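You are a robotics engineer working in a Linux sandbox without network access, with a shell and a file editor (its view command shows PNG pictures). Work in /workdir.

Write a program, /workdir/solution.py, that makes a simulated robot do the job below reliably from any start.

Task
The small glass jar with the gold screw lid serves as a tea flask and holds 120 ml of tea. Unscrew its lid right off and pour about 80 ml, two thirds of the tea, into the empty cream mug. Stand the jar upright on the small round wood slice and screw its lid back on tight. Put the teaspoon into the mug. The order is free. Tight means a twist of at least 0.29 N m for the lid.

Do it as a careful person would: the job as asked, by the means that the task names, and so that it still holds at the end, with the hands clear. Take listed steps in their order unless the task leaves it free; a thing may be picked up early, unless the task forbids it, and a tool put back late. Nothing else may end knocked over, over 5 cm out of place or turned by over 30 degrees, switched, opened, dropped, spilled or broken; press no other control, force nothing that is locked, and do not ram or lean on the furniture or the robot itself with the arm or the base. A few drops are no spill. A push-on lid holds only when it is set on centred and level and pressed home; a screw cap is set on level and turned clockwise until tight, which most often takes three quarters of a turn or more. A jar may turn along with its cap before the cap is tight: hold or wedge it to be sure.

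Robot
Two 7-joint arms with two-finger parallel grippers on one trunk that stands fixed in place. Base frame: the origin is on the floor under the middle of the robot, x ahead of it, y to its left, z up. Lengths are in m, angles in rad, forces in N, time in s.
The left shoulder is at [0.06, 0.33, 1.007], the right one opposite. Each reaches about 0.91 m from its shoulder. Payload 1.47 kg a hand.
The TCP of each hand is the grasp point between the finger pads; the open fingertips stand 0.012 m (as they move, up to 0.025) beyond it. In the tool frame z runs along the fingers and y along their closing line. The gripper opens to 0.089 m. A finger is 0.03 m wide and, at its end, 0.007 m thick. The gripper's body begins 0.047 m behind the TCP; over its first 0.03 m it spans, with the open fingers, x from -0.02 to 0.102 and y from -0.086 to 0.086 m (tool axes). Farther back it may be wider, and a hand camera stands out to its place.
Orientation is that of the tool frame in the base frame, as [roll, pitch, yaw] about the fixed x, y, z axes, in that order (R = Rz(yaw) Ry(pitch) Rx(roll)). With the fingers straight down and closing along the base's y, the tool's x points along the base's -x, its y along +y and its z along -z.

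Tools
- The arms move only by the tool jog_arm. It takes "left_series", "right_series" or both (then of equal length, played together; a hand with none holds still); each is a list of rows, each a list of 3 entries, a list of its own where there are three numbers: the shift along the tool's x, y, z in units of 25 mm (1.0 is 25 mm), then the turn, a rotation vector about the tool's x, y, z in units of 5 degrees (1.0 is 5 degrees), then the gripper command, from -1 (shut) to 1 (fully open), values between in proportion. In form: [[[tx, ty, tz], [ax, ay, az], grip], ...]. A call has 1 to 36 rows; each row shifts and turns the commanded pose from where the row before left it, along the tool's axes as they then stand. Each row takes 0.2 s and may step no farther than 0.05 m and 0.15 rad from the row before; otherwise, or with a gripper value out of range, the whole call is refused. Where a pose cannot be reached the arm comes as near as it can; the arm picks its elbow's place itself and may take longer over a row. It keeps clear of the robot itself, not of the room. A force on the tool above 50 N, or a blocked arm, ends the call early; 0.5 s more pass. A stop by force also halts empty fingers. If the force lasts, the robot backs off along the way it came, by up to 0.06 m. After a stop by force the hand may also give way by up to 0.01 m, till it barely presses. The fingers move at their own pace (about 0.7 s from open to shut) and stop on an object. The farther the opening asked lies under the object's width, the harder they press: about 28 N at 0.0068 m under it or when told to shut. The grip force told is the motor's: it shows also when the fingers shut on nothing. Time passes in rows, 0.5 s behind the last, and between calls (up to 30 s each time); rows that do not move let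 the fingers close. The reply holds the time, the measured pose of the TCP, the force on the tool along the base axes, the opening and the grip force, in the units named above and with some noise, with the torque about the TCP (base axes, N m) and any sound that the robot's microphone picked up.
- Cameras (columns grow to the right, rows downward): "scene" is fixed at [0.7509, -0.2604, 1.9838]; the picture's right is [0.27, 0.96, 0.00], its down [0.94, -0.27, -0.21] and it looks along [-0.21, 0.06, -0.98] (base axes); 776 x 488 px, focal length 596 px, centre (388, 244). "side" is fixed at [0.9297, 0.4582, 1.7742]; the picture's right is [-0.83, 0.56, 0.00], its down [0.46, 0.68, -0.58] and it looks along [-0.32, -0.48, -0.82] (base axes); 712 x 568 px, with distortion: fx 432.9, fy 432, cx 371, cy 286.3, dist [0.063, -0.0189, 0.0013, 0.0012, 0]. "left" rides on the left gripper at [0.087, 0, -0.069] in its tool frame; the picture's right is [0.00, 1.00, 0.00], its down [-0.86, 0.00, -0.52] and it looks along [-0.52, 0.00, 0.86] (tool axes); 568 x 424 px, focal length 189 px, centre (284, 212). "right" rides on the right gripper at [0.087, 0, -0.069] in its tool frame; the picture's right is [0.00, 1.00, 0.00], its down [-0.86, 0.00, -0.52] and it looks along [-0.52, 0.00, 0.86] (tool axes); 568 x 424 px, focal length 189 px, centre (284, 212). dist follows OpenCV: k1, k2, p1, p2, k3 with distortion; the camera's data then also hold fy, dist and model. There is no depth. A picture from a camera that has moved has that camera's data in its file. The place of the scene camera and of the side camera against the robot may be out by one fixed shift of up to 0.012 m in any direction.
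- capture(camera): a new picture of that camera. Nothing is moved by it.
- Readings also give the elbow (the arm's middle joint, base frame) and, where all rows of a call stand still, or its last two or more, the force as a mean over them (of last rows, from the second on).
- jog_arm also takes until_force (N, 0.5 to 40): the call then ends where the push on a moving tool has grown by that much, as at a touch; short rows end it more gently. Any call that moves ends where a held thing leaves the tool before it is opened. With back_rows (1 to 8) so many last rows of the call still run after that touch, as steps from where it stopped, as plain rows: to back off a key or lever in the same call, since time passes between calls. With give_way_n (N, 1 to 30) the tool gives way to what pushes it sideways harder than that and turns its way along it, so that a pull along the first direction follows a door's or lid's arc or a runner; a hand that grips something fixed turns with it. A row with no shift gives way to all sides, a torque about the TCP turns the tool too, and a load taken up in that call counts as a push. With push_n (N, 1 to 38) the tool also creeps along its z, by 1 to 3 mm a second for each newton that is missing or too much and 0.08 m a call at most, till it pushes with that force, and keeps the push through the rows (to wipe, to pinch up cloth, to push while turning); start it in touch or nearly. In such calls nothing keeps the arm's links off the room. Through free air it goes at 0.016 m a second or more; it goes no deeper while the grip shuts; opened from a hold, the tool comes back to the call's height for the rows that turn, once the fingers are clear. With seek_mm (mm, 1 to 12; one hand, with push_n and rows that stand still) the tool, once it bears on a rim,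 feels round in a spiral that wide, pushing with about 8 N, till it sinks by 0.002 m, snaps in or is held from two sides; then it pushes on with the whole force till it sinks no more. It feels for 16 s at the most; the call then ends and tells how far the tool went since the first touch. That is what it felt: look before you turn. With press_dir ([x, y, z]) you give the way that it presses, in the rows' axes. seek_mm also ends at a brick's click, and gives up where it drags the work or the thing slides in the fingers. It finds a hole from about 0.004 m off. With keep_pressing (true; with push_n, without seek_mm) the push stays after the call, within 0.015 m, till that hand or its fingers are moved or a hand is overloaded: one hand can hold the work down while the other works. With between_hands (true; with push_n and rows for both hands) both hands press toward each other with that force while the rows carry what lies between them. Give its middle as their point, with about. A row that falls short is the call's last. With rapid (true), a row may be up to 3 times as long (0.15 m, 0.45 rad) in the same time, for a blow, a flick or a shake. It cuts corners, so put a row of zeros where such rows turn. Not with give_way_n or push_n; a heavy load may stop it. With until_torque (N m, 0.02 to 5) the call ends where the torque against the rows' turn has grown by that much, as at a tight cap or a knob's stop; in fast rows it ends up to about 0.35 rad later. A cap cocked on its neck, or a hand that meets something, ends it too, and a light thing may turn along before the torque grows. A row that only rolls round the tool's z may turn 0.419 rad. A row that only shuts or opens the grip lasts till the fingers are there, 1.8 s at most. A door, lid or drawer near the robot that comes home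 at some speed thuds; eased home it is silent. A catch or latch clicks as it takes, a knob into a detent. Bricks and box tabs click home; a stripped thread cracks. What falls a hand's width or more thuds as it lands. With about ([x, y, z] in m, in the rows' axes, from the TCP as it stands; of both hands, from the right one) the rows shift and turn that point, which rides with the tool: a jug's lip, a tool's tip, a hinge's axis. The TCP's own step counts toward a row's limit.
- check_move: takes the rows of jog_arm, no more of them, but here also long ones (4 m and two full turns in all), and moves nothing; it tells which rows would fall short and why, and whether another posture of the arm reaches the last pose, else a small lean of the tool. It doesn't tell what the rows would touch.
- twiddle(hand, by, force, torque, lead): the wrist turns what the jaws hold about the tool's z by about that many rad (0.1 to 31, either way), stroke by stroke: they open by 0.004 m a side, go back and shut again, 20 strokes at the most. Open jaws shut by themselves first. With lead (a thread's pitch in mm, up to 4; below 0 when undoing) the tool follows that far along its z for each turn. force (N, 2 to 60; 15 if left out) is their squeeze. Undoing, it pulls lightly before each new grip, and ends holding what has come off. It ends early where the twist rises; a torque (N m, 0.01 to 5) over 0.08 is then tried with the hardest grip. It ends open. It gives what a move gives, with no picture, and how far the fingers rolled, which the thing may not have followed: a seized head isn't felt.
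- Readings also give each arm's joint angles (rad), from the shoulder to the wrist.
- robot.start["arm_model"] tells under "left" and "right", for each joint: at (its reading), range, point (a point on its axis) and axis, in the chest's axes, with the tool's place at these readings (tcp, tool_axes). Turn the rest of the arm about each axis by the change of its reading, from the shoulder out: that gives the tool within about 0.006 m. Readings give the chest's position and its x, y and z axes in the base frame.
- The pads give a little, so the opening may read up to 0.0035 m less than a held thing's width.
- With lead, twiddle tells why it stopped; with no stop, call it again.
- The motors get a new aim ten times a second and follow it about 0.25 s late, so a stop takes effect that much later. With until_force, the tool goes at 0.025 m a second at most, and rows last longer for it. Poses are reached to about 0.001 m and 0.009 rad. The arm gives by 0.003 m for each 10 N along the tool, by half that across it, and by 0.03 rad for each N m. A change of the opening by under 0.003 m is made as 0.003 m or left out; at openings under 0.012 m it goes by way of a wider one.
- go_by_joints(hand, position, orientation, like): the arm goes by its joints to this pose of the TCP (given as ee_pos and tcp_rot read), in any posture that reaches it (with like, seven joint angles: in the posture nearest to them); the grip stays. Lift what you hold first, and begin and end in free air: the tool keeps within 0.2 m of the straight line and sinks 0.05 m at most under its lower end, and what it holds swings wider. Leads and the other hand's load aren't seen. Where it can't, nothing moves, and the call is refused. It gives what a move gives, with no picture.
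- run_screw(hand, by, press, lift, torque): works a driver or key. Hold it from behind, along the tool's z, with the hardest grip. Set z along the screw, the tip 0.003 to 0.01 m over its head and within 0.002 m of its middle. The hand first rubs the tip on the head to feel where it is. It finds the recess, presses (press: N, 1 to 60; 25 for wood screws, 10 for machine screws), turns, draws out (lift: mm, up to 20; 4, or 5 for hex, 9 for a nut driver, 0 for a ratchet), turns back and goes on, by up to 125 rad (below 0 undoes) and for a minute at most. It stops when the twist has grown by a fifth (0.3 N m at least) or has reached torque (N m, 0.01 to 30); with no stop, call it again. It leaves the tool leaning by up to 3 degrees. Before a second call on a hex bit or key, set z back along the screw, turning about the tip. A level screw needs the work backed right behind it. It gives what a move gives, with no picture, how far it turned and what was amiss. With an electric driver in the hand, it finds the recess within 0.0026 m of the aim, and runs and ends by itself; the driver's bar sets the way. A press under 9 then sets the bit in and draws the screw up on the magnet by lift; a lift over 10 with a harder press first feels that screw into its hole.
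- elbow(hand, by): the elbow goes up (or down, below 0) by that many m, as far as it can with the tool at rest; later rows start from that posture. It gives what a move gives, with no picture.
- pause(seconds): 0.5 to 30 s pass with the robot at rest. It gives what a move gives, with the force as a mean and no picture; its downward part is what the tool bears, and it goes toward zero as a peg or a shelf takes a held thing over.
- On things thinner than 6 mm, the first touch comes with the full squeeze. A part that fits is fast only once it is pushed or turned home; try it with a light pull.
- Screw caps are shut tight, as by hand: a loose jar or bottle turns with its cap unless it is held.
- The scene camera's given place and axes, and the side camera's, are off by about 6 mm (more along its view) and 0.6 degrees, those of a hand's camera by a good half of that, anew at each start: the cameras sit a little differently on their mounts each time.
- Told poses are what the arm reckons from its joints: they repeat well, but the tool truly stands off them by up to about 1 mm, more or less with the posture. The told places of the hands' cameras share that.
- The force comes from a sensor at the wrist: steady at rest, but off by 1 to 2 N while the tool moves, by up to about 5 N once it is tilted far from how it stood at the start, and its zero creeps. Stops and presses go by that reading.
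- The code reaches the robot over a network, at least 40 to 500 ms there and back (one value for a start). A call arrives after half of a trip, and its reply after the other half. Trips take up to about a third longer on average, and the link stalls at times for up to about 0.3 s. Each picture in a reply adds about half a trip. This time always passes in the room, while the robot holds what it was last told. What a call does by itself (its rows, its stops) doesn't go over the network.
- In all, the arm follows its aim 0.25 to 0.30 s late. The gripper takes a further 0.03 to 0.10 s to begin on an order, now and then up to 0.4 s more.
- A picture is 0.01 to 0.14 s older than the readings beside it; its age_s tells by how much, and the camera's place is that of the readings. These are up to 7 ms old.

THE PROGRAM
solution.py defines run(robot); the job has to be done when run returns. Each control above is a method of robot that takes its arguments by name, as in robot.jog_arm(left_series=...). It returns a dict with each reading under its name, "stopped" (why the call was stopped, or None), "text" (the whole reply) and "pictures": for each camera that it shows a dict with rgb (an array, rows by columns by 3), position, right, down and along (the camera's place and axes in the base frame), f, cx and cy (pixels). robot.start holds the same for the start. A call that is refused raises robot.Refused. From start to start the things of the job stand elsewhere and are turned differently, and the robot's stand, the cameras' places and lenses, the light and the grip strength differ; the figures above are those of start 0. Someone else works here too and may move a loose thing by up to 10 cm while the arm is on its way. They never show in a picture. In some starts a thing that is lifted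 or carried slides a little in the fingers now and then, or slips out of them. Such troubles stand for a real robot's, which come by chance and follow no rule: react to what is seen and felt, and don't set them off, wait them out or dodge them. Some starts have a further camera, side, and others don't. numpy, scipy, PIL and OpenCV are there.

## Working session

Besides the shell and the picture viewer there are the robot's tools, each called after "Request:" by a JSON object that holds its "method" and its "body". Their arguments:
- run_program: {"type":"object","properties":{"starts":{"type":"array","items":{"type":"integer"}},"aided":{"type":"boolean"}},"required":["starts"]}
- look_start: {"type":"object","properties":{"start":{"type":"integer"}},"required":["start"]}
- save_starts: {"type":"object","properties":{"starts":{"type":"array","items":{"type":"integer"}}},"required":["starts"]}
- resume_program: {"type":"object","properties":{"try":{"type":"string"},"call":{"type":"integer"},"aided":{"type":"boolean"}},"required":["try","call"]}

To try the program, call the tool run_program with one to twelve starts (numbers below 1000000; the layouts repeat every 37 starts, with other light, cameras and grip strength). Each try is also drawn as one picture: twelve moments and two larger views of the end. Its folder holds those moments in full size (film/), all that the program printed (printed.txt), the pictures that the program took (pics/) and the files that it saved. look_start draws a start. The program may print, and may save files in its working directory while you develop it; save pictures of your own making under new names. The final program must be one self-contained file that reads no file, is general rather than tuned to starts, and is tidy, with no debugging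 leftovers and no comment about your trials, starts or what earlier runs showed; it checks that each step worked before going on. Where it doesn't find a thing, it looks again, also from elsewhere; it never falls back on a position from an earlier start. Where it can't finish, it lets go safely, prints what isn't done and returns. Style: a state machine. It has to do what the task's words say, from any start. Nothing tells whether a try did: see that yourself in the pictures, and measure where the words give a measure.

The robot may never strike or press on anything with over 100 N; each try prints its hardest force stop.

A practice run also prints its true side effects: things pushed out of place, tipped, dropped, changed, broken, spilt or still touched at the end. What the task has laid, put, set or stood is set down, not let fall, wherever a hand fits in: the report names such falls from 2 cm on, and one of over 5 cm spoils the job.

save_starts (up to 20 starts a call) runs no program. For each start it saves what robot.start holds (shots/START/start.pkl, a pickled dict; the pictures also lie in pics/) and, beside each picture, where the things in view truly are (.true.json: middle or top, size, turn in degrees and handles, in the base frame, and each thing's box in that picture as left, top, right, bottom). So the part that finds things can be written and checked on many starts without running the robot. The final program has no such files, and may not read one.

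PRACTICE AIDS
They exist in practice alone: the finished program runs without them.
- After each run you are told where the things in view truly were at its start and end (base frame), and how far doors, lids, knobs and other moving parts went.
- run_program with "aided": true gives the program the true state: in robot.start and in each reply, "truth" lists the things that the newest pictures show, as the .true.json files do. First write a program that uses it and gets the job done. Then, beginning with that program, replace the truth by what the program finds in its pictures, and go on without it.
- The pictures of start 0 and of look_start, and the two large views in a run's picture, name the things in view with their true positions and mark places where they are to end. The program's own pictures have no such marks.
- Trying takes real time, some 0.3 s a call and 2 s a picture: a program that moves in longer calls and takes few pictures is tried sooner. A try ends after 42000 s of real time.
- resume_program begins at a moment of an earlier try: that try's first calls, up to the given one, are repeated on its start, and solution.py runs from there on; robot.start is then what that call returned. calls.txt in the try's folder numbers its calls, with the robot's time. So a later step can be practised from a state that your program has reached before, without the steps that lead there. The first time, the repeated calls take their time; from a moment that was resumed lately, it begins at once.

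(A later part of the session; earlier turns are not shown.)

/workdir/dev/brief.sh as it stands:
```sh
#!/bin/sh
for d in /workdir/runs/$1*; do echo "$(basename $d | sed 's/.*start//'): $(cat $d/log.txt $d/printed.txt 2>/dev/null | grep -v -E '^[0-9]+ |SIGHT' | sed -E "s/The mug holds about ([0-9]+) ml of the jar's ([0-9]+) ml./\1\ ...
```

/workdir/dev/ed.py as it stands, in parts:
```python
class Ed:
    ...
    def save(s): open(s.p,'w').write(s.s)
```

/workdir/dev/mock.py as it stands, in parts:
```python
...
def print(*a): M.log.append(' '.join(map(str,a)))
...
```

Request:
{"method": "run_program", "body": {"starts": [101,215,333,447,562,678,791,904,1018,1133]}}

```text
start 101: the program ran to its end; ended at 302 s after 166 calls; force stops 0; side effects: none; picture: runs/027_start101/film.png
truly, at the start (base frame, m): button jar middle [0.637, -0.344, 0.794], turned 149.0 degrees; mug middle [0.734, 0.01, 0.797], turned 133.0 degrees; birch slice middle [0.77, -0.246, 0.754], turned 21.0 degrees; teaspoon middle [0.695, 0.406, 0.757], turned 100.0 degrees
truly, at the end (base frame, m): button jar middle [0.773, -0.246, 0.802], turned 150.0 degrees; mug middle [0.734, 0.01, 0.797], turned 133.0 degrees; birch slice middle [0.77, -0.246, 0.754], turned 21.0 degrees; teaspoon middle [0.763, -0.011, 0.819], turned 151.0 degrees; bead dish middle [0.705, -0.549, 0.77], turned -90.0 degrees; lid middle [0.773, -0.246, 0.842], turned -164.0 degrees; plywood plaque middle [0.83, 0.56, 0.752], turned -87.0 degrees
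truly, parts that move: planner front cover turns from -2 (shut) to 190 (open) degrees: 184.8 at the start, 184.8 to 184.8 on the way, 184.8 at the end; planner back cover turns from 0 (shut) to 190 (open) degrees: 184.8 at the start, 184.8 to 184.8 on the way, 184.8 at the end
The mug holds about 81 ml of the jar's 120 ml.
The lid is on with a twist of 0.52 N m.
Trouble in take_spoon: the left hand has missed the spoon
The job is done.

start 215: the program ran to its end; ended at 1068 s after 705 calls; force stops 0; side effects: button jar tipped; picture: runs/027_start215/film.png
truly, at the start (base frame, m): button jar middle [0.659, -0.271, 0.794], turned -130.0 degrees; mug middle [0.651, -0.008, 0.797], turned 117.0 degrees; birch slice middle [0.798, -0.174, 0.754], turned 80.0 degrees; teaspoon middle [0.757, 0.418, 0.757], turned 71.0 degrees
truly, at the end (base frame, m): button jar middle [0.694, -0.141, 0.784], turned 43.0 degrees; mug middle [0.651, -0.008, 0.797], turned 117.0 degrees; birch slice middle [0.798, -0.174, 0.754], turned 80.0 degrees; teaspoon middle [0.676, -0.034, 0.819], turned 148.0 degrees; bead dish middle [0.705, -0.543, 0.77], turned -90.0 degrees; lid middle [0.667, -0.111, 0.784], turned 43.0 degrees; plywood plaque middle [0.83, 0.61, 0.752], turned -87.0 degrees
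truly, parts that move: planner back cover turns from 0 (shut) to 190 (open) degrees: 184.8 at the start, 184.8 to 184.8 on the way, 184.8 at the end; planner front cover turns from -2 (shut) to 190 (open) degrees: 184.8 at the start, 184.8 to 184.8 on the way, 184.8 at the end; punch lever turns from 0 (shut) to 24 (open) degrees: -0 at the start, -0 to -0 on the way, -0 at the end; punch dies slides from 0 (shut) to 7 (open) mm: -0 at the start, -0 to -0 on the way, -0 at the end; top left pedestal drawer slides from 0 (shut) to 393 (open) mm: 0 at the start, 0 to 0 on the way, 0 at the end
Trouble in take_jar: the jar has slipped out of the right hand
Trouble in take_jar: the jar has not been found
Trouble in take_jar: the jar has not been found
Trouble in take_jar: the jar has not been found
Trouble in take_jar: the jar has not been found
Trouble in take_jar: the jar has not been found
Trouble in take_jar: the jar has not been found
Trouble in take_jar: the jar has not been found
Trouble in take_jar: the jar has not been found
Trouble in take_jar: the jar has not been found
Trouble in take_jar: the jar has not been found
Trouble in take_jar: the jar has not been found
Trouble in take_jar: the jar has not been found
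Trouble in take_jar: the jar has not been found
Trouble in take_jar: the jar has not been found
Trouble in take_jar: the jar has not been found
Trouble in take_spoon: the spoon has slipped out of the left hand
Trouble in put_spoon_in: the spoon is not to be seen in the mug
Not done: pouring two thirds of the tea into the mug; standing the jar on the wood slice.

start 333: the program ran to its end; ended at 241 s after 138 calls; force stops 0; side effects: none; picture: runs/027_start333/film.png
truly, at the start (base frame, m): button jar middle [0.797, -0.242, 0.794], turned 166.0 degrees; mug middle [0.729, 0.051, 0.797], turned 161.0 degrees; birch slice middle [0.76, -0.125, 0.754], turned 101.0 degrees; teaspoon middle [0.774, 0.35, 0.757], turned 73.0 degrees
truly, at the end (base frame, m): button jar middle [0.762, -0.124, 0.802], turned 179.0 degrees; mug middle [0.729, 0.051, 0.797], turned 161.0 degrees; birch slice middle [0.76, -0.125, 0.754], turned 101.0 degrees; teaspoon middle [0.765, 0.038, 0.82], turned 158.0 degrees; bead dish middle [0.705, -0.472, 0.77], turned -90.0 degrees; lid middle [0.762, -0.124, 0.842], turned -137.0 degrees; plywood plaque middle [0.83, 0.56, 0.752], turned -87.0 degrees; plywood gift tag middle [0.826, 0.665, 0.752], turned -109.0 degrees
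truly, parts that move: planner back cover turns from 0 (shut) to 190 (open) degrees: 184.8 at the start, 184.8 to 184.9 on the way, 184.9 at the end; planner front cover turns from -2 (shut) to 190 (open) degrees: 184.8 at the start, 184.8 to 184.9 on the way, 184.9 at the end
The mug holds about 85 ml of the jar's 118 ml.
The lid is on with a twist of 0.48 N m.
The job is done.

start 447: the program ran to its end; ended at 378 s after 213 calls; force stops 0; side effects: none; picture: runs/027_start447/film.png
truly, at the start (base frame, m): button jar middle [0.804, -0.336, 0.794], turned 24.0 degrees; mug middle [0.828, -0.158, 0.797], turned 125.0 degrees; birch slice middle [0.67, -0.233, 0.754], turned -74.0 degrees; teaspoon middle [0.759, 0.122, 0.757], turned -179.0 degrees
truly, at the end (base frame, m): button jar middle [0.67, -0.231, 0.802], turned 60.0 degrees; mug middle [0.828, -0.158, 0.797], turned 125.0 degrees; birch slice middle [0.67, -0.232, 0.754], turned -74.0 degrees; teaspoon middle [0.855, -0.171, 0.82], turned -149.0 degrees; lid middle [0.67, -0.231, 0.842], turned 109.0 degrees; bead dish middle [0.755, -0.573, 0.77], turned -90.0 degrees; plywood plaque middle [0.88, 0.56, 0.752], turned -87.0 degrees
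truly, parts that move: planner back cover turns from 0 (shut) to 190 (open) degrees: 184.8 at the start, 184.8 to 184.8 on the way, 184.8 at the end; planner front cover turns from -2 (shut) to 190 (open) degrees: 184.8 at the start, 184.8 to 184.8 on the way, 184.8 at the end
The mug holds about 84 ml of the jar's 119 ml.
The lid is on with a twist of 0.48 N m.
Trouble in take_spoon: the spoon has slipped out of the left hand
The job is done.

start 562: the program ran to its end; ended at 294 s after 166 calls; force stops 0; side effects: none; picture: runs/027_start562/film.png
truly, at the start (base frame, m): button jar middle [0.761, -0.448, 0.794], turned -103.0 degrees; mug middle [0.68, -0.122, 0.797], turned -163.0 degrees; birch slice middle [0.74, -0.312, 0.754], turned 41.0 degrees; teaspoon middle [0.582, 0.165, 0.757], turned -166.0 degrees
truly, at the end (base frame, m): button jar middle [0.741, -0.312, 0.802], turned -89.0 degrees; mug middle [0.68, -0.122, 0.797], turned -163.0 degrees; birch slice middle [0.74, -0.312, 0.754], turned 41.0 degrees; teaspoon middle [0.714, -0.126, 0.82], turned 143.0 degrees; lid middle [0.741, -0.312, 0.842], turned -44.0 degrees; bead dish middle [0.655, -0.631, 0.77], turned -90.0 degrees; plywood plaque middle [0.78, 0.51, 0.752], turned -87.0 degrees; plywood gift tag middle [0.776, 0.615, 0.752], turned -109.0 degrees; glue brush middle [0.91, 0.43, 0.755], turned -4.0 degrees; plywood gift tag middle [0.788, 0.715, 0.752], turned -95.0 degrees
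truly, parts that move: planner front cover turns from -2 (shut) to 190 (open) degrees: 184.8 at the start, 184.8 to 184.8 on the way, 184.8 at the end; planner back cover turns from 0 (shut) to 190 (open) degrees: 184.8 at the start, 184.8 to 184.8 on the way, 184.8 at the end
The mug holds about 82 ml of the jar's 118 ml.
The lid is on with a twist of 0.56 N m.
Trouble in take_spoon: the left hand has missed the spoon
The job is done.

start 678: the program ran to its end; ended at 291 s after 162 calls; force stops 0; side effects: none; picture: runs/027_start678/film.png
truly, at the start (base frame, m): button jar middle [0.696, -0.368, 0.794], turned 137.0 degrees; mug middle [0.744, -0.057, 0.797], turned -171.0 degrees; birch slice middle [0.622, -0.04, 0.754], turned 108.0 degrees; teaspoon middle [0.748, 0.196, 0.757], turned -40.0 degrees; lid middle [0.696, -0.368, 0.834], turned 137.0 degrees
truly, at the end (base frame, m): button jar middle [0.623, -0.042, 0.802], turned 169.0 degrees; mug middle [0.744, -0.057, 0.797], turned -171.0 degrees; birch slice middle [0.622, -0.04, 0.754], turned 108.0 degrees; teaspoon middle [0.776, -0.061, 0.818], turned 147.0 degrees; bead dish middle [0.705, -0.582, 0.77], turned -90.0 degrees; plywood plaque middle [0.83, 0.56, 0.752], turned -87.0 degrees; lid middle [0.623, -0.042, 0.842], turned -146.0 degrees; plywood gift tag middle [0.826, 0.665, 0.752], turned -109.0 degrees
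truly, parts that move: planner front cover turns from -2 (shut) to 190 (open) degrees: 184.8 at the start, 184.8 to 184.8 on the way, 184.8 at the end; planner back cover turns from 0 (shut) to 190 (open) degrees: 184.8 at the start, 184.8 to 184.8 on the way, 184.8 at the end
The mug holds about 81 ml of the jar's 121 ml.
The lid is on with a twist of 0.51 N m.
Trouble in take_spoon: the left hand has missed the spoon
The job is done.

start 791: the program ran to its end; ended at 246 s after 140 calls; force stops 0; side effects: none; picture: runs/027_start791/film.png
truly, at the start (base frame, m): button jar middle [0.624, -0.436, 0.794], turned -136.0 degrees; mug middle [0.763, -0.037, 0.797], turned 95.0 degrees; birch slice middle [0.757, -0.152, 0.754], turned 151.0 degrees; teaspoon middle [0.749, 0.33, 0.757], turned -52.0 degrees; lid middle [0.624, -0.436, 0.834], turned -136.0 degrees
truly, at the end (base frame, m): button jar middle [0.755, -0.152, 0.802], turned -102.0 degrees; mug middle [0.763, -0.037, 0.797], turned 95.0 degrees; birch slice middle [0.757, -0.152, 0.754], turned 151.0 degrees; teaspoon middle [0.781, -0.064, 0.819], turned 151.0 degrees; bead dish middle [0.705, -0.6, 0.77], turned -90.0 degrees; lid middle [0.755, -0.152, 0.842], turned -55.0 degrees; plywood plaque middle [0.83, 0.56, 0.752], turned -87.0 degrees; plywood gift tag middle [0.826, 0.665, 0.752], turned -109.0 degrees
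truly, parts that move: planner front cover turns from -2 (shut) to 190 (open) degrees: 184.8 at the start, 184.8 to 184.8 on the way, 184.8 at the end; planner back cover turns from 0 (shut) to 190 (open) degrees: 184.8 at the start, 184.8 to 184.8 on the way, 184.8 at the end
The mug holds about 83 ml of the jar's 120 ml.
The lid is on with a twist of 0.48 N m.
The job is done.

start 904: the program ran to its end; ended at 426 s after 228 calls; force stops 0; side effects: none; picture: runs/027_start904/film.png
truly, at the start (base frame, m): button jar middle [0.813, -0.161, 0.794], turned -173.0 degrees; mug middle [0.701, 0.24, 0.797], turned -132.0 degrees; birch slice middle [0.647, -0.229, 0.754], turned 146.0 degrees; teaspoon middle [0.819, 0.167, 0.757], turned 92.0 degrees
truly, at the end (base frame, m): button jar middle [0.646, -0.233, 0.802], turned -175.0 degrees; mug middle [0.701, 0.24, 0.797], turned -132.0 degrees; birch slice middle [0.647, -0.229, 0.754], turned 146.0 degrees; teaspoon middle [0.732, 0.249, 0.82], turned 178.0 degrees; lid middle [0.646, -0.233, 0.842], turned -130.0 degrees; bead dish middle [0.705, -0.403, 0.77], turned -90.0 degrees; plywood plaque middle [0.83, 0.61, 0.752], turned -87.0 degrees
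truly, parts that move: planner back cover turns from 0 (shut) to 190 (open) degrees: 184.8 at the start, 184.8 to 184.8 on the way, 184.8 at the end; planner front cover turns from -2 (shut) to 190 (open) degrees: 184.8 at the start, 184.8 to 184.8 on the way, 184.8 at the end
The mug holds about 81 ml of the jar's 119 ml.
The lid is on with a twist of 0.53 N m.
Trouble in take_jar: the slice has not been found
The job is done.

start 1018: the program ran to its end; ended at 244 s after 136 calls; force stops 0; side effects: none; picture: runs/027_start1018/film.png
truly, at the start (base frame, m): button jar middle [0.754, -0.412, 0.794], turned 135.0 degrees; mug middle [0.691, -0.059, 0.797], turned 156.0 degrees; birch slice middle [0.707, -0.234, 0.754], turned -1.0 degrees; teaspoon middle [0.648, 0.163, 0.757], turned 14.0 degrees; lid middle [0.754, -0.412, 0.834], turned 135.0 degrees
truly, at the end (base frame, m): button jar middle [0.709, -0.233, 0.802], turned 158.0 degrees; mug middle [0.691, -0.059, 0.797], turned 156.0 degrees; birch slice middle [0.707, -0.234, 0.754], turned -1.0 degrees; teaspoon middle [0.722, -0.077, 0.819], turned 146.0 degrees; lid middle [0.709, -0.233, 0.842], turned -159.0 degrees; bead dish middle [0.705, -0.58, 0.77], turned -90.0 degrees
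truly, parts that move: planner back cover turns from 0 (shut) to 190 (open) degrees: 184.8 at the start, 184.8 to 184.8 on the way, 184.8 at the end; planner front cover turns from -2 (shut) to 190 (open) degrees: 184.8 at the start, 184.8 to 184.8 on the way, 184.8 at the end
The mug holds about 85 ml of the jar's 118 ml.
The lid is on with a twist of 0.54 N m.
The job is done.

start 1133: the program ran to its end; ended at 337 s after 157 calls; force stops 0; side effects: none; picture: runs/027_start1133/film.png
truly, at the start (base frame, m): button jar middle [0.618, 0.021, 0.794], turned -105.0 degrees; mug middle [0.675, 0.171, 0.797], turned -15.0 degrees; birch slice middle [0.782, 0.053, 0.754], turned 43.0 degrees; teaspoon middle [0.595, 0.459, 0.757], turned -91.0 degrees; lid middle [0.618, 0.021, 0.834], turned -105.0 degrees
truly, at the end (base frame, m): button jar middle [0.782, 0.053, 0.802], turned -136.0 degrees; mug middle [0.675, 0.171, 0.797], turned -15.0 degrees; birch slice middle [0.782, 0.053, 0.754], turned 43.0 degrees; teaspoon middle [0.675, 0.171, 0.818], turned 164.0 degrees; bead dish middle [0.705, -0.409, 0.77], turned -90.0 degrees; plywood plaque middle [0.83, 0.61, 0.752], turned -87.0 degrees
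truly, parts that move: planner front cover turns from -2 (shut) to 190 (open) degrees: 184.8 at the start, 184.8 to 184.8 on the way, 184.8 at the end; planner back cover turns from 0 (shut) to 190 (open) degrees: 184.8 at the start, 184.8 to 184.8 on the way, 184.8 at the end
The mug holds about 83 ml of the jar's 122 ml.
The lid is on with a twist of 0.53 N m.
Trouble in take_spoon: the spoon has moved
The job is done.
```

```bash
cd /workdir; dev/brief.sh 027
```

```text
101: 81/120ml|0.52Nm|take_spoon: the left hand has missed the spoon|DONE| 
1018: 85/118ml|0.54Nm|DONE| 
1133: 83/122ml|0.53Nm|take_spoon: the spoon has moved|DONE| 
215: take_jar: the jar has slipped out of the right hand|15x take_jar: the jar has not been found|take_spoon: the spoon has slipped out of the left hand|put_spoon_in: the spoon is not to be seen in the mug|Not done: pouring two thirds of the tea into the mug; standing the jar on the wood slice.| 
333: 85/118ml|0.48Nm|DONE| 
447: 84/119ml|0.48Nm|take_spoon: the spoon has slipped out of the left hand|DONE| 
562: 82/118ml|0.56Nm|take_spoon: the left hand has missed the spoon|DONE| 
678: 81/121ml|0.51Nm|take_spoon: the left hand has missed the spoon|DONE| 
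791: 83/120ml|0.48Nm|DONE| 
904: 81/119ml|0.53Nm|take_jar: the slice has not been found|DONE| 
```

```bash
cd /workdir && cp solution.py /tmp/final_v1.py; cp -r src /tmp/src_v1; sed -n 22,34p runs/027_start215/calls.txt | tr '\n' ';'; python3 -c "
from PIL import Image
import glob
def fs(r): return sorted([f for f in glob.glob(f'runs/{r}/pics/*.png') if not f.split('/')[-1].startswith('000')],key=lambda f:int(f.split('/')[-1].split('_')[0]))
a=fs('027_start215'); b=fs('027_start904')
sel=[a[10],a[13],a[14],b[4],b[6],b[8]]
print(sel)
m=Image.new('RGB',(568*3,424*2))
for i,f in enumerate(sel): m.paste(Image.open(f).resize((568,424)),(568*(i%3),424*(i//3)))
m.save('/tmp/m.png')"
```

```text
22 35.7 s jog_arm;23 35.9 s capture;24 37.2 s jog_arm;25 38.3 s jog_arm;26 39.8 s jog_arm;27 41.9 s jog_arm;28 44.0 s jog_arm;29 44.9 s jog_arm;30 45.8 s jog_arm;31 46.8 s go_by_joints;32 48.1 s jog_arm;33 49.7 s jog_arm;34 51.8 s go_by_joints;['runs/027_start215/pics/028_right.png', 'runs/027_start215/pics/049_right.png', 'runs/027_start215/pics/052_right.png', 'runs/027_start904/pics/012_left.png', 'runs/027_start904/pics/017_right.png', 'runs/027_start904/pics/022_right.png']
```

View /tmp/m.png

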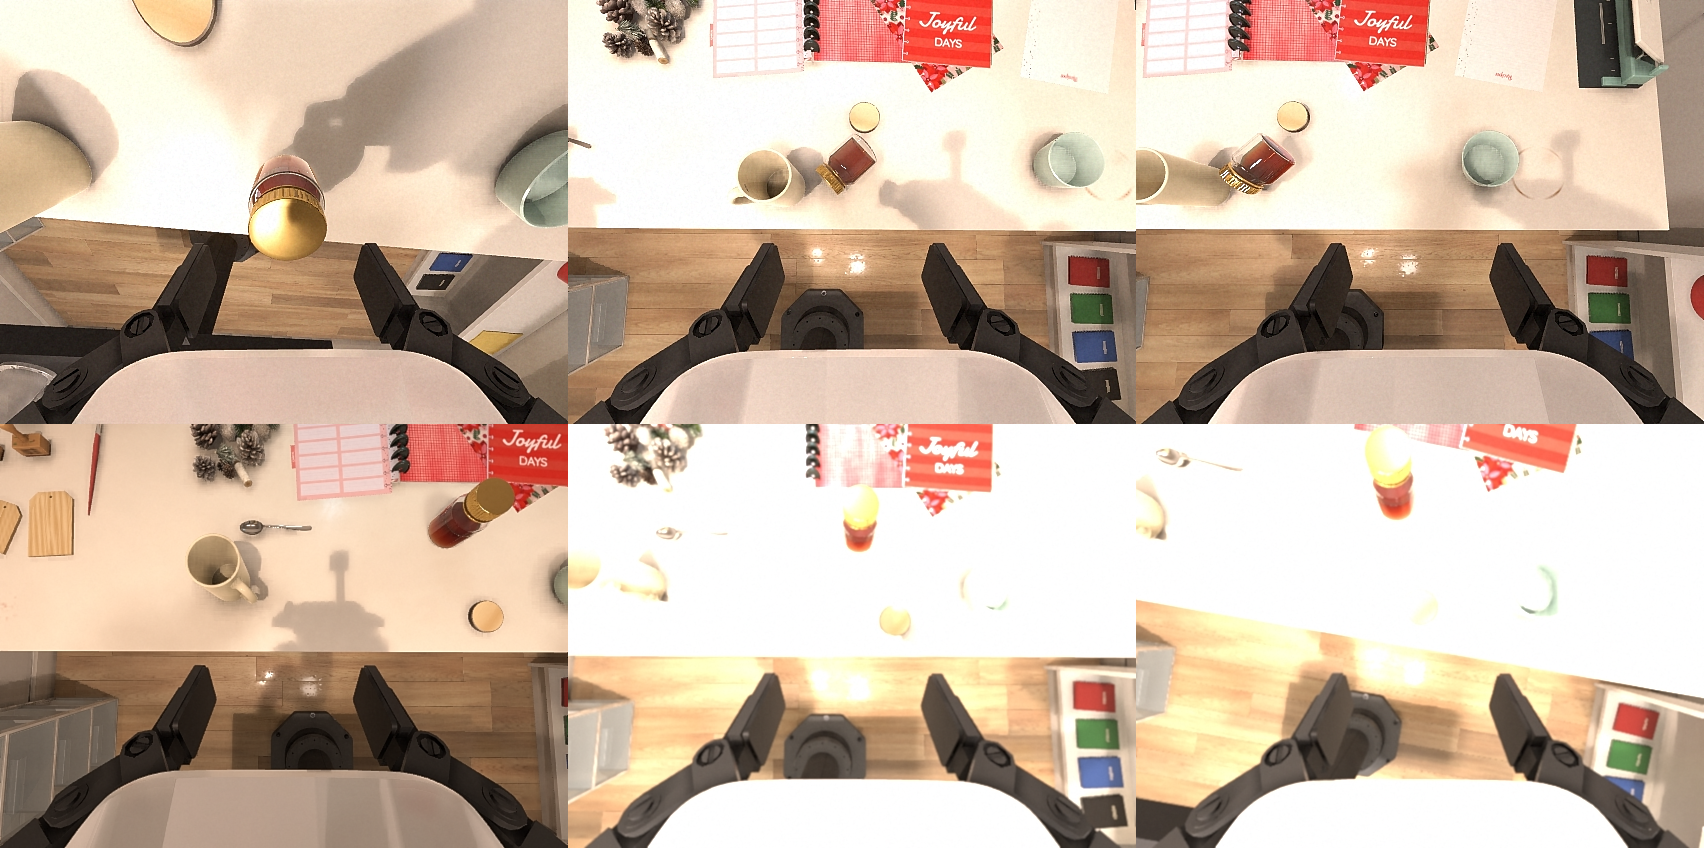

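```bash
cd /workdir && cat > /tmp/h.py <<'EOF'
from PIL import Image
import glob,numpy as np
def fs(d,h): return sorted([f for f in glob.glob(f'{d}/pics/*{h}.png') if not f.split('/')[-1].startswith('000')],key=lambda f:int(f.split('/')[-1].split('_')[0]))
R={}
for d in sorted(glob.glob('/workdir/runs/01[0-489]*')+glob.glob('/workdir/runs/02[034567]*')):
    for h in('left','right'):
        f=fs(d,h)
        if len(f)<4: continue
        a=np.array(Image.open(f[2]).convert('RGB')); a=a[a.shape[0]//5:a.shape[0]*2//5]
        R[d.split('start')[-1]+h[0]]=(round(float((a.min(-1)>248).mean()),2),round(float((a[...,0]>250).mean()),2),int(np.median(a[...,1])))
print(len(R)); print(sorted(R.items(),key=lambda x:-x[1][0])[:12]); print(sorted(R.items(),key=lambda x:x[1][2])[:5])
b=fs('/workdir/runs/027_start904','right'); print([f.split('/')[-1][:3] for f in b])
sel=b[-9:]
m=Image.new('RGB',(480*3,358*3))
for i,f in enumerate(sel): m.paste(Image.open(f).resize((480,358)),(480*(i%3),358*(i//3)))
m.save('/tmp/m.png')
EOF
python3 /tmp/h.py; cat runs/027_start904/pics/017_right.json
```

```text
108
[('904r', (0.9, 0.98, 255)), ('30r', (0.73, 0.88, 255)), ('215r', (0.18, 0.87, 253)), ('0r', (0.01, 0.72, 240)), ('41l', (0.01, 0.79, 254)), ('61r', (0.01, 0.8, 253)), ('0l', (0.0, 0.0, 182)), ('10l', (0.0, 0.0, 208)), ('10r', (0.0, 0.0, 194)), ('13l', (0.0, 0.0, 160)), ('14r', (0.0, 0.0, 161)), ('15r', (0.0, 0.0, 144))]
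[('15r', (0.0, 0.0, 144)), ('20r', (0.0, 0.0, 153)), ('18r', (0.0, 0.0, 155)), ('21r', (0.0, 0.0, 156)), ('17l', (0.0, 0.0, 157))]
['007', '009', '017', '019', '022', '035', '038', '040', '043', '045', '053', '055', '159', '163', '167', '182', '184', '186', '193', '195', '203', '206', '208', '212', '217', '241', '243']
{"position": [0.5923, -0.1497, 1.1072], "right": [-0.0003, -1.0, -0.0004], "down": [-0.998, 0.0003, -0.0643], "along": [0.0643, 0.0003, -0.998], "f": 189.0, "cx": 284.0, "cy": 212.0, "age_s": 0.093}
```

View /tmp/m.png

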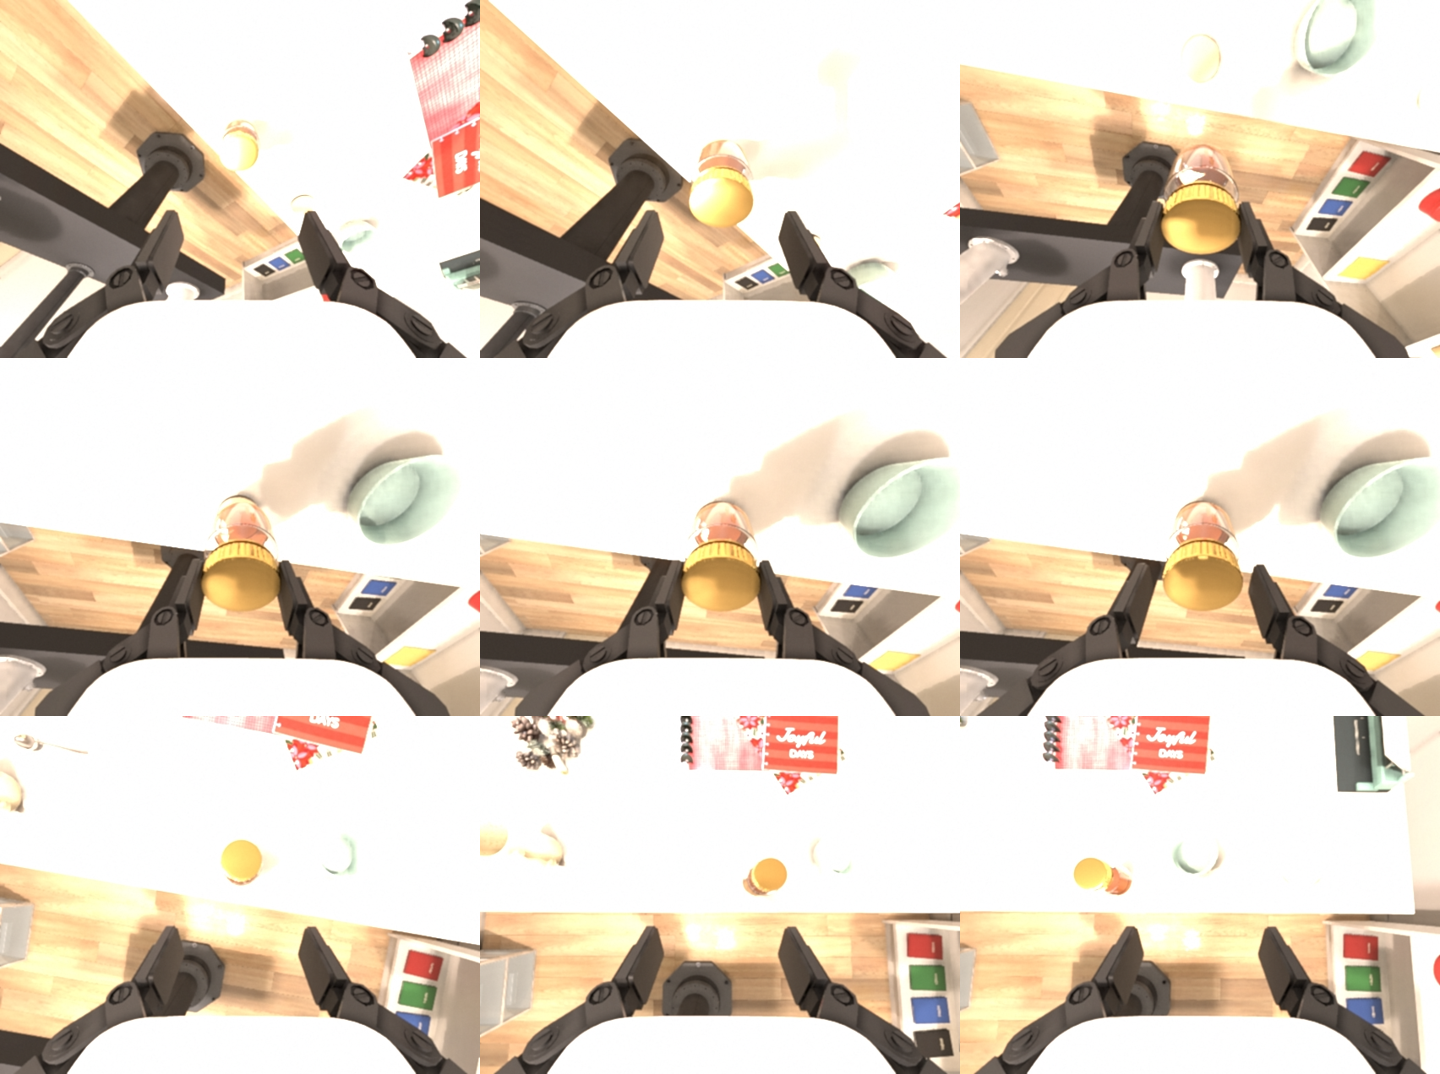

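```bash
cd /workdir && ls && ls -d */027* 2>/dev/null; wc -l src/*.py; cmp solution.py /tmp/final_v1.py && echo same; cat dev/brief.sh
```

```text
build.sh
dev
mont.py
pics
runs
shots
solution.py
src
start0
summ.py
summ2.py
runs/027_start101
runs/027_start1018
runs/027_start1133
runs/027_start215
runs/027_start333
runs/027_start447
runs/027_start562
runs/027_start678
runs/027_start791
runs/027_start904
  144 src/a_head.py
   69 src/b_view.py
  163 src/c_find.py
  153 src/d_jar.py
  163 src/e_arm.py
  757 src/f_job.py
 1449 total
same
#!/bin/sh
for d in /workdir/runs/$1*; do echo "$(basename $d | sed 's/.*start//'): $(cat $d/log.txt $d/printed.txt 2>/dev/null | grep -v -E '^[0-9]+ |SIGHT' | sed -E "s/The mug holds about ([0-9]+) ml of the jar's ([0-9]+) ml./\1\/\2ml/; s/The lid is on with a twist of (.*) N m./\1Nm/; s/Trouble in //; s/The job is done./DONE/" | cut -c1-160 | uniq -c | sed -E 's/^ *1 //; s/^ *([0-9]+) /\1x /' | tr '\n' '|') $(grep -o -E '(lay_spoon_down|pass_jar_on|fetch_lid|let_go|seek_mm)' $d/log.txt 2>/dev/null | uniq | tr '\n' ' ')"; done
```

```bash
cd /workdir && cat src/a_head.py src/b_view.py src/c_find.py
```

```text
"""Serve tea from a screw-top jar: open it, pour, close it, stand it on the wood slice, add the spoon.

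One hand (the lid hand) lifts the jar by its lid and passes it to the other (the
pour hand), which holds the glass while the lid is turned and does the pouring.
Everything is found with the two hand cameras. Job is the state machine.
"""
import itertools
from collections import Counter, namedtuple

import cv2
import numpy as np
from scipy.spatial.transform import Rotation

HANDS = ("left", "right")
UP = np.array([0.0, 0.0, 1.0])

# Sizes in m. The heights of a thing count from its foot.
DESK = 0.75
JAR_RADIUS, JAR_INNER_RADIUS, JAR_FLOOR = 0.0335, 0.0315, 0.003
COLLAR_RADIUS, COLLAR_HALF, COLLAR_HEIGHT = 0.0283, 0.0015, 0.072
MOUTH_RADIUS, MOUTH_HALF, MOUTH_HEIGHT, NECK_INNER_RADIUS = 0.025, 0.0007, 0.088, 0.0232
LID_RADIUS, LID_HEIGHT, LID_TOP = 0.029, 0.015, 0.091
MUG_RADIUS, MUG_INNER_RADIUS, MUG_FLOOR, MUG_HEIGHT = 0.039, 0.035, 0.0065, 0.095
SLICE_RADIUS, SLICE_HEIGHT = 0.030, 0.008
SPOON_TIP = np.array([0.07, 0, 0.011])  # from the desk under its middle, x toward the bowl
FULL_OPENING, FINGER_HALF_WIDTH = 0.089, 0.015


class Trouble(Exception):
    """A step did not work out."""


# ---------------------------------------------------------------- geometry

class Pose(namedtuple("Pose", "place axes")):
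    def moved(self, shift):
        return Pose(self.place + shift, self.axes)

    def raised_to(self, z):
        return Pose(at_height(self.place, z), self.axes)

    def points(self, local):
        return self.place + np.asarray(local) @ self.axes.T

    def inverse(self):
        return Pose(-self.axes.T @ self.place, self.axes.T)

    def __matmul__(self, other):
        return Pose(self.points(other.place), self.axes @ other.axes)

    def way_to(self, other):
        """Shift and rotation vector, in base axes, that lead to another pose."""
        return other.place - self.place, Rotation.from_matrix(other.axes @ self.axes.T).as_rotvec()


def unit(vector):
    return np.asarray(vector, float) / np.linalg.norm(vector)


def turn(axis, degrees):
    return Rotation.from_rotvec(np.radians(degrees) * np.asarray(axis, float)).as_matrix()


def toward(heading):
    """Level unit vector(s) for heading(s) in degrees."""
    angle = np.radians(heading)
    return np.stack([np.cos(angle), np.sin(angle), 0 * angle], -1)


def wrapped(degrees):
    return (degrees + 180) % 360 - 180


def heading_of(vector):
    return np.degrees(np.arctan2(vector[1], vector[0]))


def gap(a, b):
    """Level distance between points."""
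    return np.linalg.norm((np.asarray(a) - b)[..., :2], axis=-1)


def at_height(point, z):
    return np.array([point[0], point[1], z])


def tool_axes(heading, lean=0.0):
    """Fingers down, then leaned to point along heading, with the camera on the far or upper side."""
    ahead = toward(heading)
    side = np.cross(ahead, UP)
    return turn(side, lean) @ np.column_stack([ahead, side, -UP])


def finger_reach(opening):
    """How far the fingertips stand beyond the TCP."""
    return np.interp(opening, [0, 0.03, 0.058, 0.075, FULL_OPENING], [0.0245, 0.025, 0.022, 0.018, 0.012])


def hand_points(opening):
    """Points that outline the gripper and its camera, in tool axes."""
    tip, pad, knuckle = finger_reach(opening), opening / 2, 0.06 + 0.3 * opening
    points = [grid(np.linspace(-0.04, 0.04, 5), np.linspace(-0.05, 0.05, 5), [-0.055, -0.1]).reshape(-1, 3),
              grid([-0.058, 0.06, 0.085, 0.112], [-0.025, 0, 0.025], [-0.065, -0.1]).reshape(-1, 3)]
    depths = [-0.05, tip - 0.048, tip - 0.036, tip - 0.012, tip]
    for z in np.linspace(-0.05, tip, 14):
        half_width = np.interp(z, depths, [0.02, 0.02, 0.016, 0.016, 0.015])
        outer = np.interp(z, depths, [knuckle, pad + 0.032, pad + 0.015, pad + 0.012, pad + 0.007])
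        across = np.linspace(pad, outer, 5)
        points.append(grid([-half_width, 0, half_width], np.r_[across, -across], [z]).reshape(-1, 3))
    return np.vstack(points)


def clearance(points, foot, radius, height, hollow=0.0):
    """Least distance from points to an upright cylinder or tube that stands on the desk."""
    distance = gap(points, foot)
    aside = np.maximum(distance - radius, hollow - distance)
    return np.hypot(np.maximum(aside, 0), np.maximum(points[..., 2] - DESK - height, 0)).min()


def steps_along(start, poses, step, step_angle):
    """Poses in even steps on straight lines through the given ones."""
    for pose in poses:
        shift, rotation = start.way_to(pose)
        count = int(max(np.linalg.norm(shift) / step, np.linalg.norm(rotation) / step_angle)) + 1
        for share in np.arange(1, count + 1) / count:
            yield Pose(start.place + share * shift, Rotation.from_rotvec(share * rotation).as_matrix() @ start.axes)
        start = pose


def grid(*ranges):
    return np.stack(np.meshgrid(*ranges, indexing="ij"), -1)


def maximise(score, start, span, steps, rounds):
    """Coarse-to-fine grid search. score takes rows of parameters and the present grid step."""
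    best, span = np.asarray(start, float), np.asarray(span, float)
    for count in [steps] + [5] * rounds:
        trials = best + grid(*[np.linspace(-1, 1, count)] * len(best)).reshape(-1, len(best)) * span
        span = span * 2 / (count - 1)
        values = score(trials, span[0])
        best = trials[np.argmax(values)]
    return best, values.max()


# ---------------------------------------------------------------- pictures

class View:
    """A hand camera picture as log brightness, redness and yellowness relative to the bare desk, and glare."""

    def __init__(self, picture, tool, opening, mount):
        self.tool, self.place = tool, tool.points(mount)
        self.axes = np.column_stack([picture["right"], picture["down"], picture["along"]])
        self.focal, self.centre = picture["f"], np.array([picture["cx"], picture["cy"]]) - 0.5
        rgb = cv2.GaussianBlur(np.asarray(picture["rgb"], np.float32), (0, 0), 0.6)
        red, green, blue = np.moveaxis(np.log(rgb + 12), -1, 0)
        self.image = np.dstack([(red + green + blue) / 3, red - green, green - blue, rgb[..., 1] > 240])
        self.clear = np.ones(rgb.shape[:2], np.float32)
        self.hide(grid([-0.1, 0.042], [-0.09, 0.09], [-0.047]))
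        for side in (-1, 1):
            across = side * (opening / 2 + np.array([-0.002, 0.012]))
            self.hide(grid([-0.017, 0.017], across, finger_reach(opening) + np.array([-0.04, 0.001])))
            self.hide(grid([-0.017, 0.02], [across.mean(), side * 0.09], [-0.047, finger_reach(opening) - 0.035]))
        self.image[..., :3] -= self.desk_colour(rgb)

    def desk_colour(self, rgb):
        """The commonest tint among the bright, even parts of the picture."""
        light = self.image[..., 0]
        even = (np.abs(light - cv2.blur(light, (9, 9))) < 0.02) & (self.clear > 0)
        level = np.percentile(light[even], 80)
        bright = even & (light > level - 0.35)
        unclipped = bright & (rgb.max(-1) < 250)
        pixels = self.image[unclipped if unclipped.sum() > 0.15 * bright.sum() else bright]
        return np.float32([level, *np.median(pixels[:, 1:3], axis=0)])

    def hide(self, tool_points):
        """Mark what lies behind a convex part of the hand or its load as not seen."""
        corners = self.pixels(self.tool.points(tool_points.reshape(-1, 3)))
        cv2.fillConvexPoly(self.clear, cv2.convexHull(corners.round().astype(np.int32)), 0)

    def pixels(self, points):
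        local = (points - self.place) @ self.axes
        return self.centre + self.focal * local[..., :2] / np.maximum(local[..., 2:], 0.005)

    def sample(self, points, image=None):
        image = self.image if image is None else image
        where = self.pixels(points).astype(np.float32).reshape(len(points), -1, 2)
        values = cv2.remap(image, where, None, cv2.INTER_LINEAR)
        return values.reshape(points.shape[:-1] + image.shape[2:])

    def sees(self, points):
        return self.sample(points, self.clear) > 0.99


def mount_error(views):
    """Shift of a hand camera on its mount (tool axes), from the outline of the wide open fingers."""
    edges = [([-0.010, 0.0446, 0.0108], [0.012, 0.0446, 0.0108], [0, -1, 0]),
             ([-0.014, 0.0446, -0.024], [-0.014, 0.0446, 0.007], [0, -1, 0]),
             ([0.0152, 0.0465, 0.0104], [0.0152, 0.0500, 0.0104], [0.7, 0, 0.7]),
             ([0.016, 0.0515, -0.022], [0.016, 0.0515, 0.006], [0, 1, 0])]
    outline = np.vstack([np.linspace(a, b, 10) * [1, side, 1] for a, b, _ in edges for side in (-1, 1)])
    outward = np.vstack([np.tile(out, (10, 1)) * [1, side, 1] for _, _, out in edges for side in (-1, 1)])

    def contrast(shifts, step):
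        total = 0
        for view in views:
            outer, inner = (view.sample(view.tool.points(outline + way * outward - shifts[:, None]))[..., 0]
                            for way in max(step, 0.0005) * np.array([1, -1]))
            total = total + np.tanh(3 * (np.exp(outer) - np.exp(inner))).mean(1)
        return total

    return maximise(contrast, [0, 0, 0], [0.009] * 3, 13, 4)[0]


# ---------------------------------------------------------------- finding things on the desk

Top = namedtuple("Top", "radius height yellowness")
ROUND_TOPS = {"jar": Top(0.0285, LID_TOP, (0.30, 0.75)), "lid": Top(0.0285, LID_HEIGHT, (0.30, 0.75)),
              "slice": Top(0.0285, SLICE_HEIGHT, (0.14, 0.28)), "mug": Top(0.036, MUG_HEIGHT, (0.08, 0.25))}
WORK_CENTRE, WORK_HALF = np.array([0.72, 0.0, DESK]), np.array([0.24, 0.64])
LIKELY_FIT, IN_MUG_FIT = 0.37, 0.47
SURE_FIT = {"jar": 0.56, "lid": 0.62, "slice": 0.72, "mug": 0.62, "spoon": 0.62}
Sighting = namedtuple("Sighting", "fit place heading")


def patch(centre, half, step, z=0.0):
    """Level grid of points round centre."""
    reach = [np.arange(-int(h / step), int(h / step) + 1) * step for h in np.broadcast_to(half, 2)]
    return grid(centre[0] + reach[0], centre[1] + reach[1], [z])[:, :, 0]


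def spread(values, kernel):
    """Weighted sum of a map under a kernel, at every place."""
    return cv2.filter2D(np.float32(values), -1, np.float32(kernel), borderType=cv2.BORDER_CONSTANT)


def ramp(values, low, high):
    return np.clip((values - low) / (high - low), 0, 1)


def within(values, limits):
    return ramp(np.minimum(values - limits[0], limits[1] - values), -0.05, 0)


def tinted_like(image, top):
    return within(image[..., 1], (-0.1, 0.3)) * within(image[..., 2], top.yellowness)


def blend(views, points, features):
    """Maps of features over a level grid, merged from the views with the nearest counting most, and what is seen."""
    total, weights = 0, 0
    for view in views:
        weight = cv2.erode(np.float32(view.sees(points)), np.ones((3, 3)))
        weight = weight * (0.3 / np.linalg.norm(points - view.place, axis=-1)) ** 6
        total, weights = total + weight * np.array(features(view.sample(points))), weights + weight
    return (*(total / (weights + 1e-9)), weights > 0)


def edge_field(layers, step):
    """Squared slopes as complex numbers; their angle is twice that of the edge's normal."""
    slope_x, slope_y = np.gradient(layers, step, axis=(0, 1))
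    return ((slope_x + 1j * slope_y) ** 2).sum(-1)


def narrow_peaks(values, width):
    """By how much the parts narrower than width (in cells) rise above their surroundings."""
    disc = cv2.getStructuringElement(cv2.MORPH_ELLIPSE, (int(width) | 1,) * 2)
    return cv2.morphologyEx(values, cv2.MORPH_TOPHAT, disc)


def peak(fit, feet, heading=0.0):
    index = np.unravel_index(np.argmax(fit), fit.shape)
    return Sighting(fit[index], feet[index], heading)


def match_round(views, top, centre, half, step):
    """How well (0 to 1) and where a round top of the right size and tint fits the views best."""
    def features(image):
        edges = edge_field(image[..., :3] * [1, 2, 3], step)
        return edges / (np.abs(edges) + 12 ** 2), np.maximum(tinted_like(image, top), image[..., 3])

    points = patch(centre, np.add(half, top.radius + 0.005), step, centre[2] + top.height)
    edges, tinted, seen = blend(views, points, features)
    offsets = patch([0, 0], top.radius + 0.005, step) @ [1, 1j, 0]
    band = np.exp(-((np.abs(offsets) - top.radius) / max(step, 0.0015)) ** 2)
    fit = 0
    for order in (1, 2):
        found = np.abs(edges) * np.exp(order * 1j * np.angle(edges))
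        wanted = band * np.exp(order * 2j * np.angle(offsets))
        fit = fit + (spread(found.real, wanted.real) + spread(found.imag, wanted.imag)) / 2
    fit /= np.maximum(spread(seen, band), 0.55 * band.sum())
    inside = np.abs(np.abs(offsets) - top.radius + 0.007) < 0.004
    fit *= ramp(spread(tinted.real, inside) / (spread(seen, inside) + 0.1), 0.15, 0.5)
    return peak(fit, points - UP * top.height)


def match_spoon(views, centre, half, step, headings):
    """How well, where and at which heading (toward the bowl) bright metal has the teaspoon's shape.

    Its handle may hang over the desk's front edge.
    """
    def features(image):
        light = image[..., 0]
        grey = 1 - ramp(np.abs(image[..., 1:3]).sum(-1), 0.18, 0.28)
        glint = narrow_peaks(light, 0.008 / step)
        broad, thin = (np.maximum(glint, narrow_peaks(-light, width / step)) for width in (0.04, 0.016))
        busy = np.max([1 - grey, ramp(broad, 0.2, 0.5), ramp(thin, 0.06, 0.2), ramp(-light, 0.6, 0.9)], axis=0)
        return grey * ramp(broad, 0.1, 0.35), grey * ramp(thin, 0.04, 0.18), busy

    points = patch(centre, np.add(half, 0.09), step, DESK)
    broad, thin, busy, seen = blend(views, points + UP * 0.009, features)
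    bare = cv2.erode(np.float32(seen & (busy < 0.5)), np.ones((int(0.007 / step), int(0.03 / step))))
    overhang = points[np.argmax(bare.sum(1) > 0.3 * seen.sum(1)), 0, 0] - points[..., 0]
    busy = np.where(overhang > 0, np.minimum(busy, 0.2), busy)
    offsets = patch([0, 0], 0.09, step)
    sightings = []
    for heading in headings:
        along, across = offsets @ toward(heading), np.abs(offsets @ toward(heading + 90))
        off_bowl = (np.hypot((along - 0.048) / 0.022, across / 0.0145) - 1) * 0.0145
        off_handle = np.maximum(across - 0.003 + 0.02 * along, np.abs(along + 0.023) - 0.047)
        flank = (np.abs(np.minimum(off_bowl, off_handle) - 0.01) < 0.004) * np.where(along < 0.025, 3, 1)
        bowl, handle, clutter = (spread(values, part) / part.sum() for values, part in
                                 ((broad, off_bowl < 0), (thin, off_handle < 0), (busy + 0.5 * ~seen, flank)))
        fit = np.sqrt(np.maximum(bowl * handle, 0)) - clutter
        sightings.append(peak(fit * (overhang < 0.025 * toward(heading)[0] - 0.012), points, heading))
    return max(sightings, key=lambda sighting: sighting.fit)


def sight(views, name, centre=WORK_CENTRE, half=WORK_HALF):
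    """The best match for a thing within half of centre: first roughly, then finely."""
    if name == "spoon":
        rough = match_spoon(views, centre, half, 0.002, np.arange(0, 360, 6))
        fine = match_spoon(views, rough.place, 0.004, 0.001, rough.heading + np.arange(-6, 7, 1.5))
    else:
        rough = match_round(views, ROUND_TOPS[name], centre, half, 0.002)
        fine = match_round(views, ROUND_TOPS[name], rough.place, 0.004, 0.0007)
    return fine._replace(fit=rough.fit)


def handle_heading(views, mug):
    """Direction in which a narrow cream bar stands off the mug."""
    headings = np.arange(0, 360, 5)
    bars = mug + UP * (MUG_HEIGHT - 0.015) + toward(headings)[:, None] * np.linspace(0.046, 0.068, 8)[:, None]
    aside = toward(headings + 90)[:, None] * 0.013
    score = 0
    for view in views:
        middle, left, right = (view.sample(bars + way * aside)[..., 2] for way in (0, 1, -1))
        seen = view.sees(bars + aside) & view.sees(bars - aside)
        score = score + (seen * np.tanh(15 * (middle - np.maximum(left, right))).clip(0)).sum(1)
    return headings[np.argmax(score)]


def spoon_in_mug(view, mug):
    """How clearly (0 to 1) a thin bar slants out of the mug across its rim."""
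    heading, aside, out = np.moveaxis(grid(np.arange(0, 360, 3), np.arange(-0.012, 0.013, 0.003),
                                           np.linspace(-0.006, 0.052, 24)).reshape(-1, 24, 3), -1, 0)
    across = toward(heading + 90)
    bars = mug + out[..., None] * (toward(heading) + 1.8 * UP) + aside[..., None] * across + UP * 0.034
    middle, left, right = (view.sample(bars + way * across)[..., :3] * [1, 2, 2] for way in (0, 0.007, -0.007))
    contrast = np.maximum(middle - np.maximum(left, right), np.minimum(left, right) - middle).max(-1)
    return ramp(contrast, 0.08, 0.25).mean(1).max()


def bare_desk(views):
    """Points on the desk, and how far from each the desk is seen to be bare."""
    def features(image):
        light = image[..., 0]
        rough = np.abs(light - cv2.GaussianBlur(light, (0, 0), 1.5)) > 0.15
        return [rough | (np.abs(image[..., 1:3]).sum(-1) > 0.17) | (light < -1.2)]

    step = 0.005
    points = patch(WORK_CENTRE, WORK_HALF, step, DESK)
    covered, seen = blend(views, points, features)
    free = np.pad(seen & (covered < 0.5), 1).astype(np.uint8)
    return points.reshape(-1, 3), step * cv2.distanceTransform(free, cv2.DIST_L2, 5)[1:-1, 1:-1].ravel()
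```

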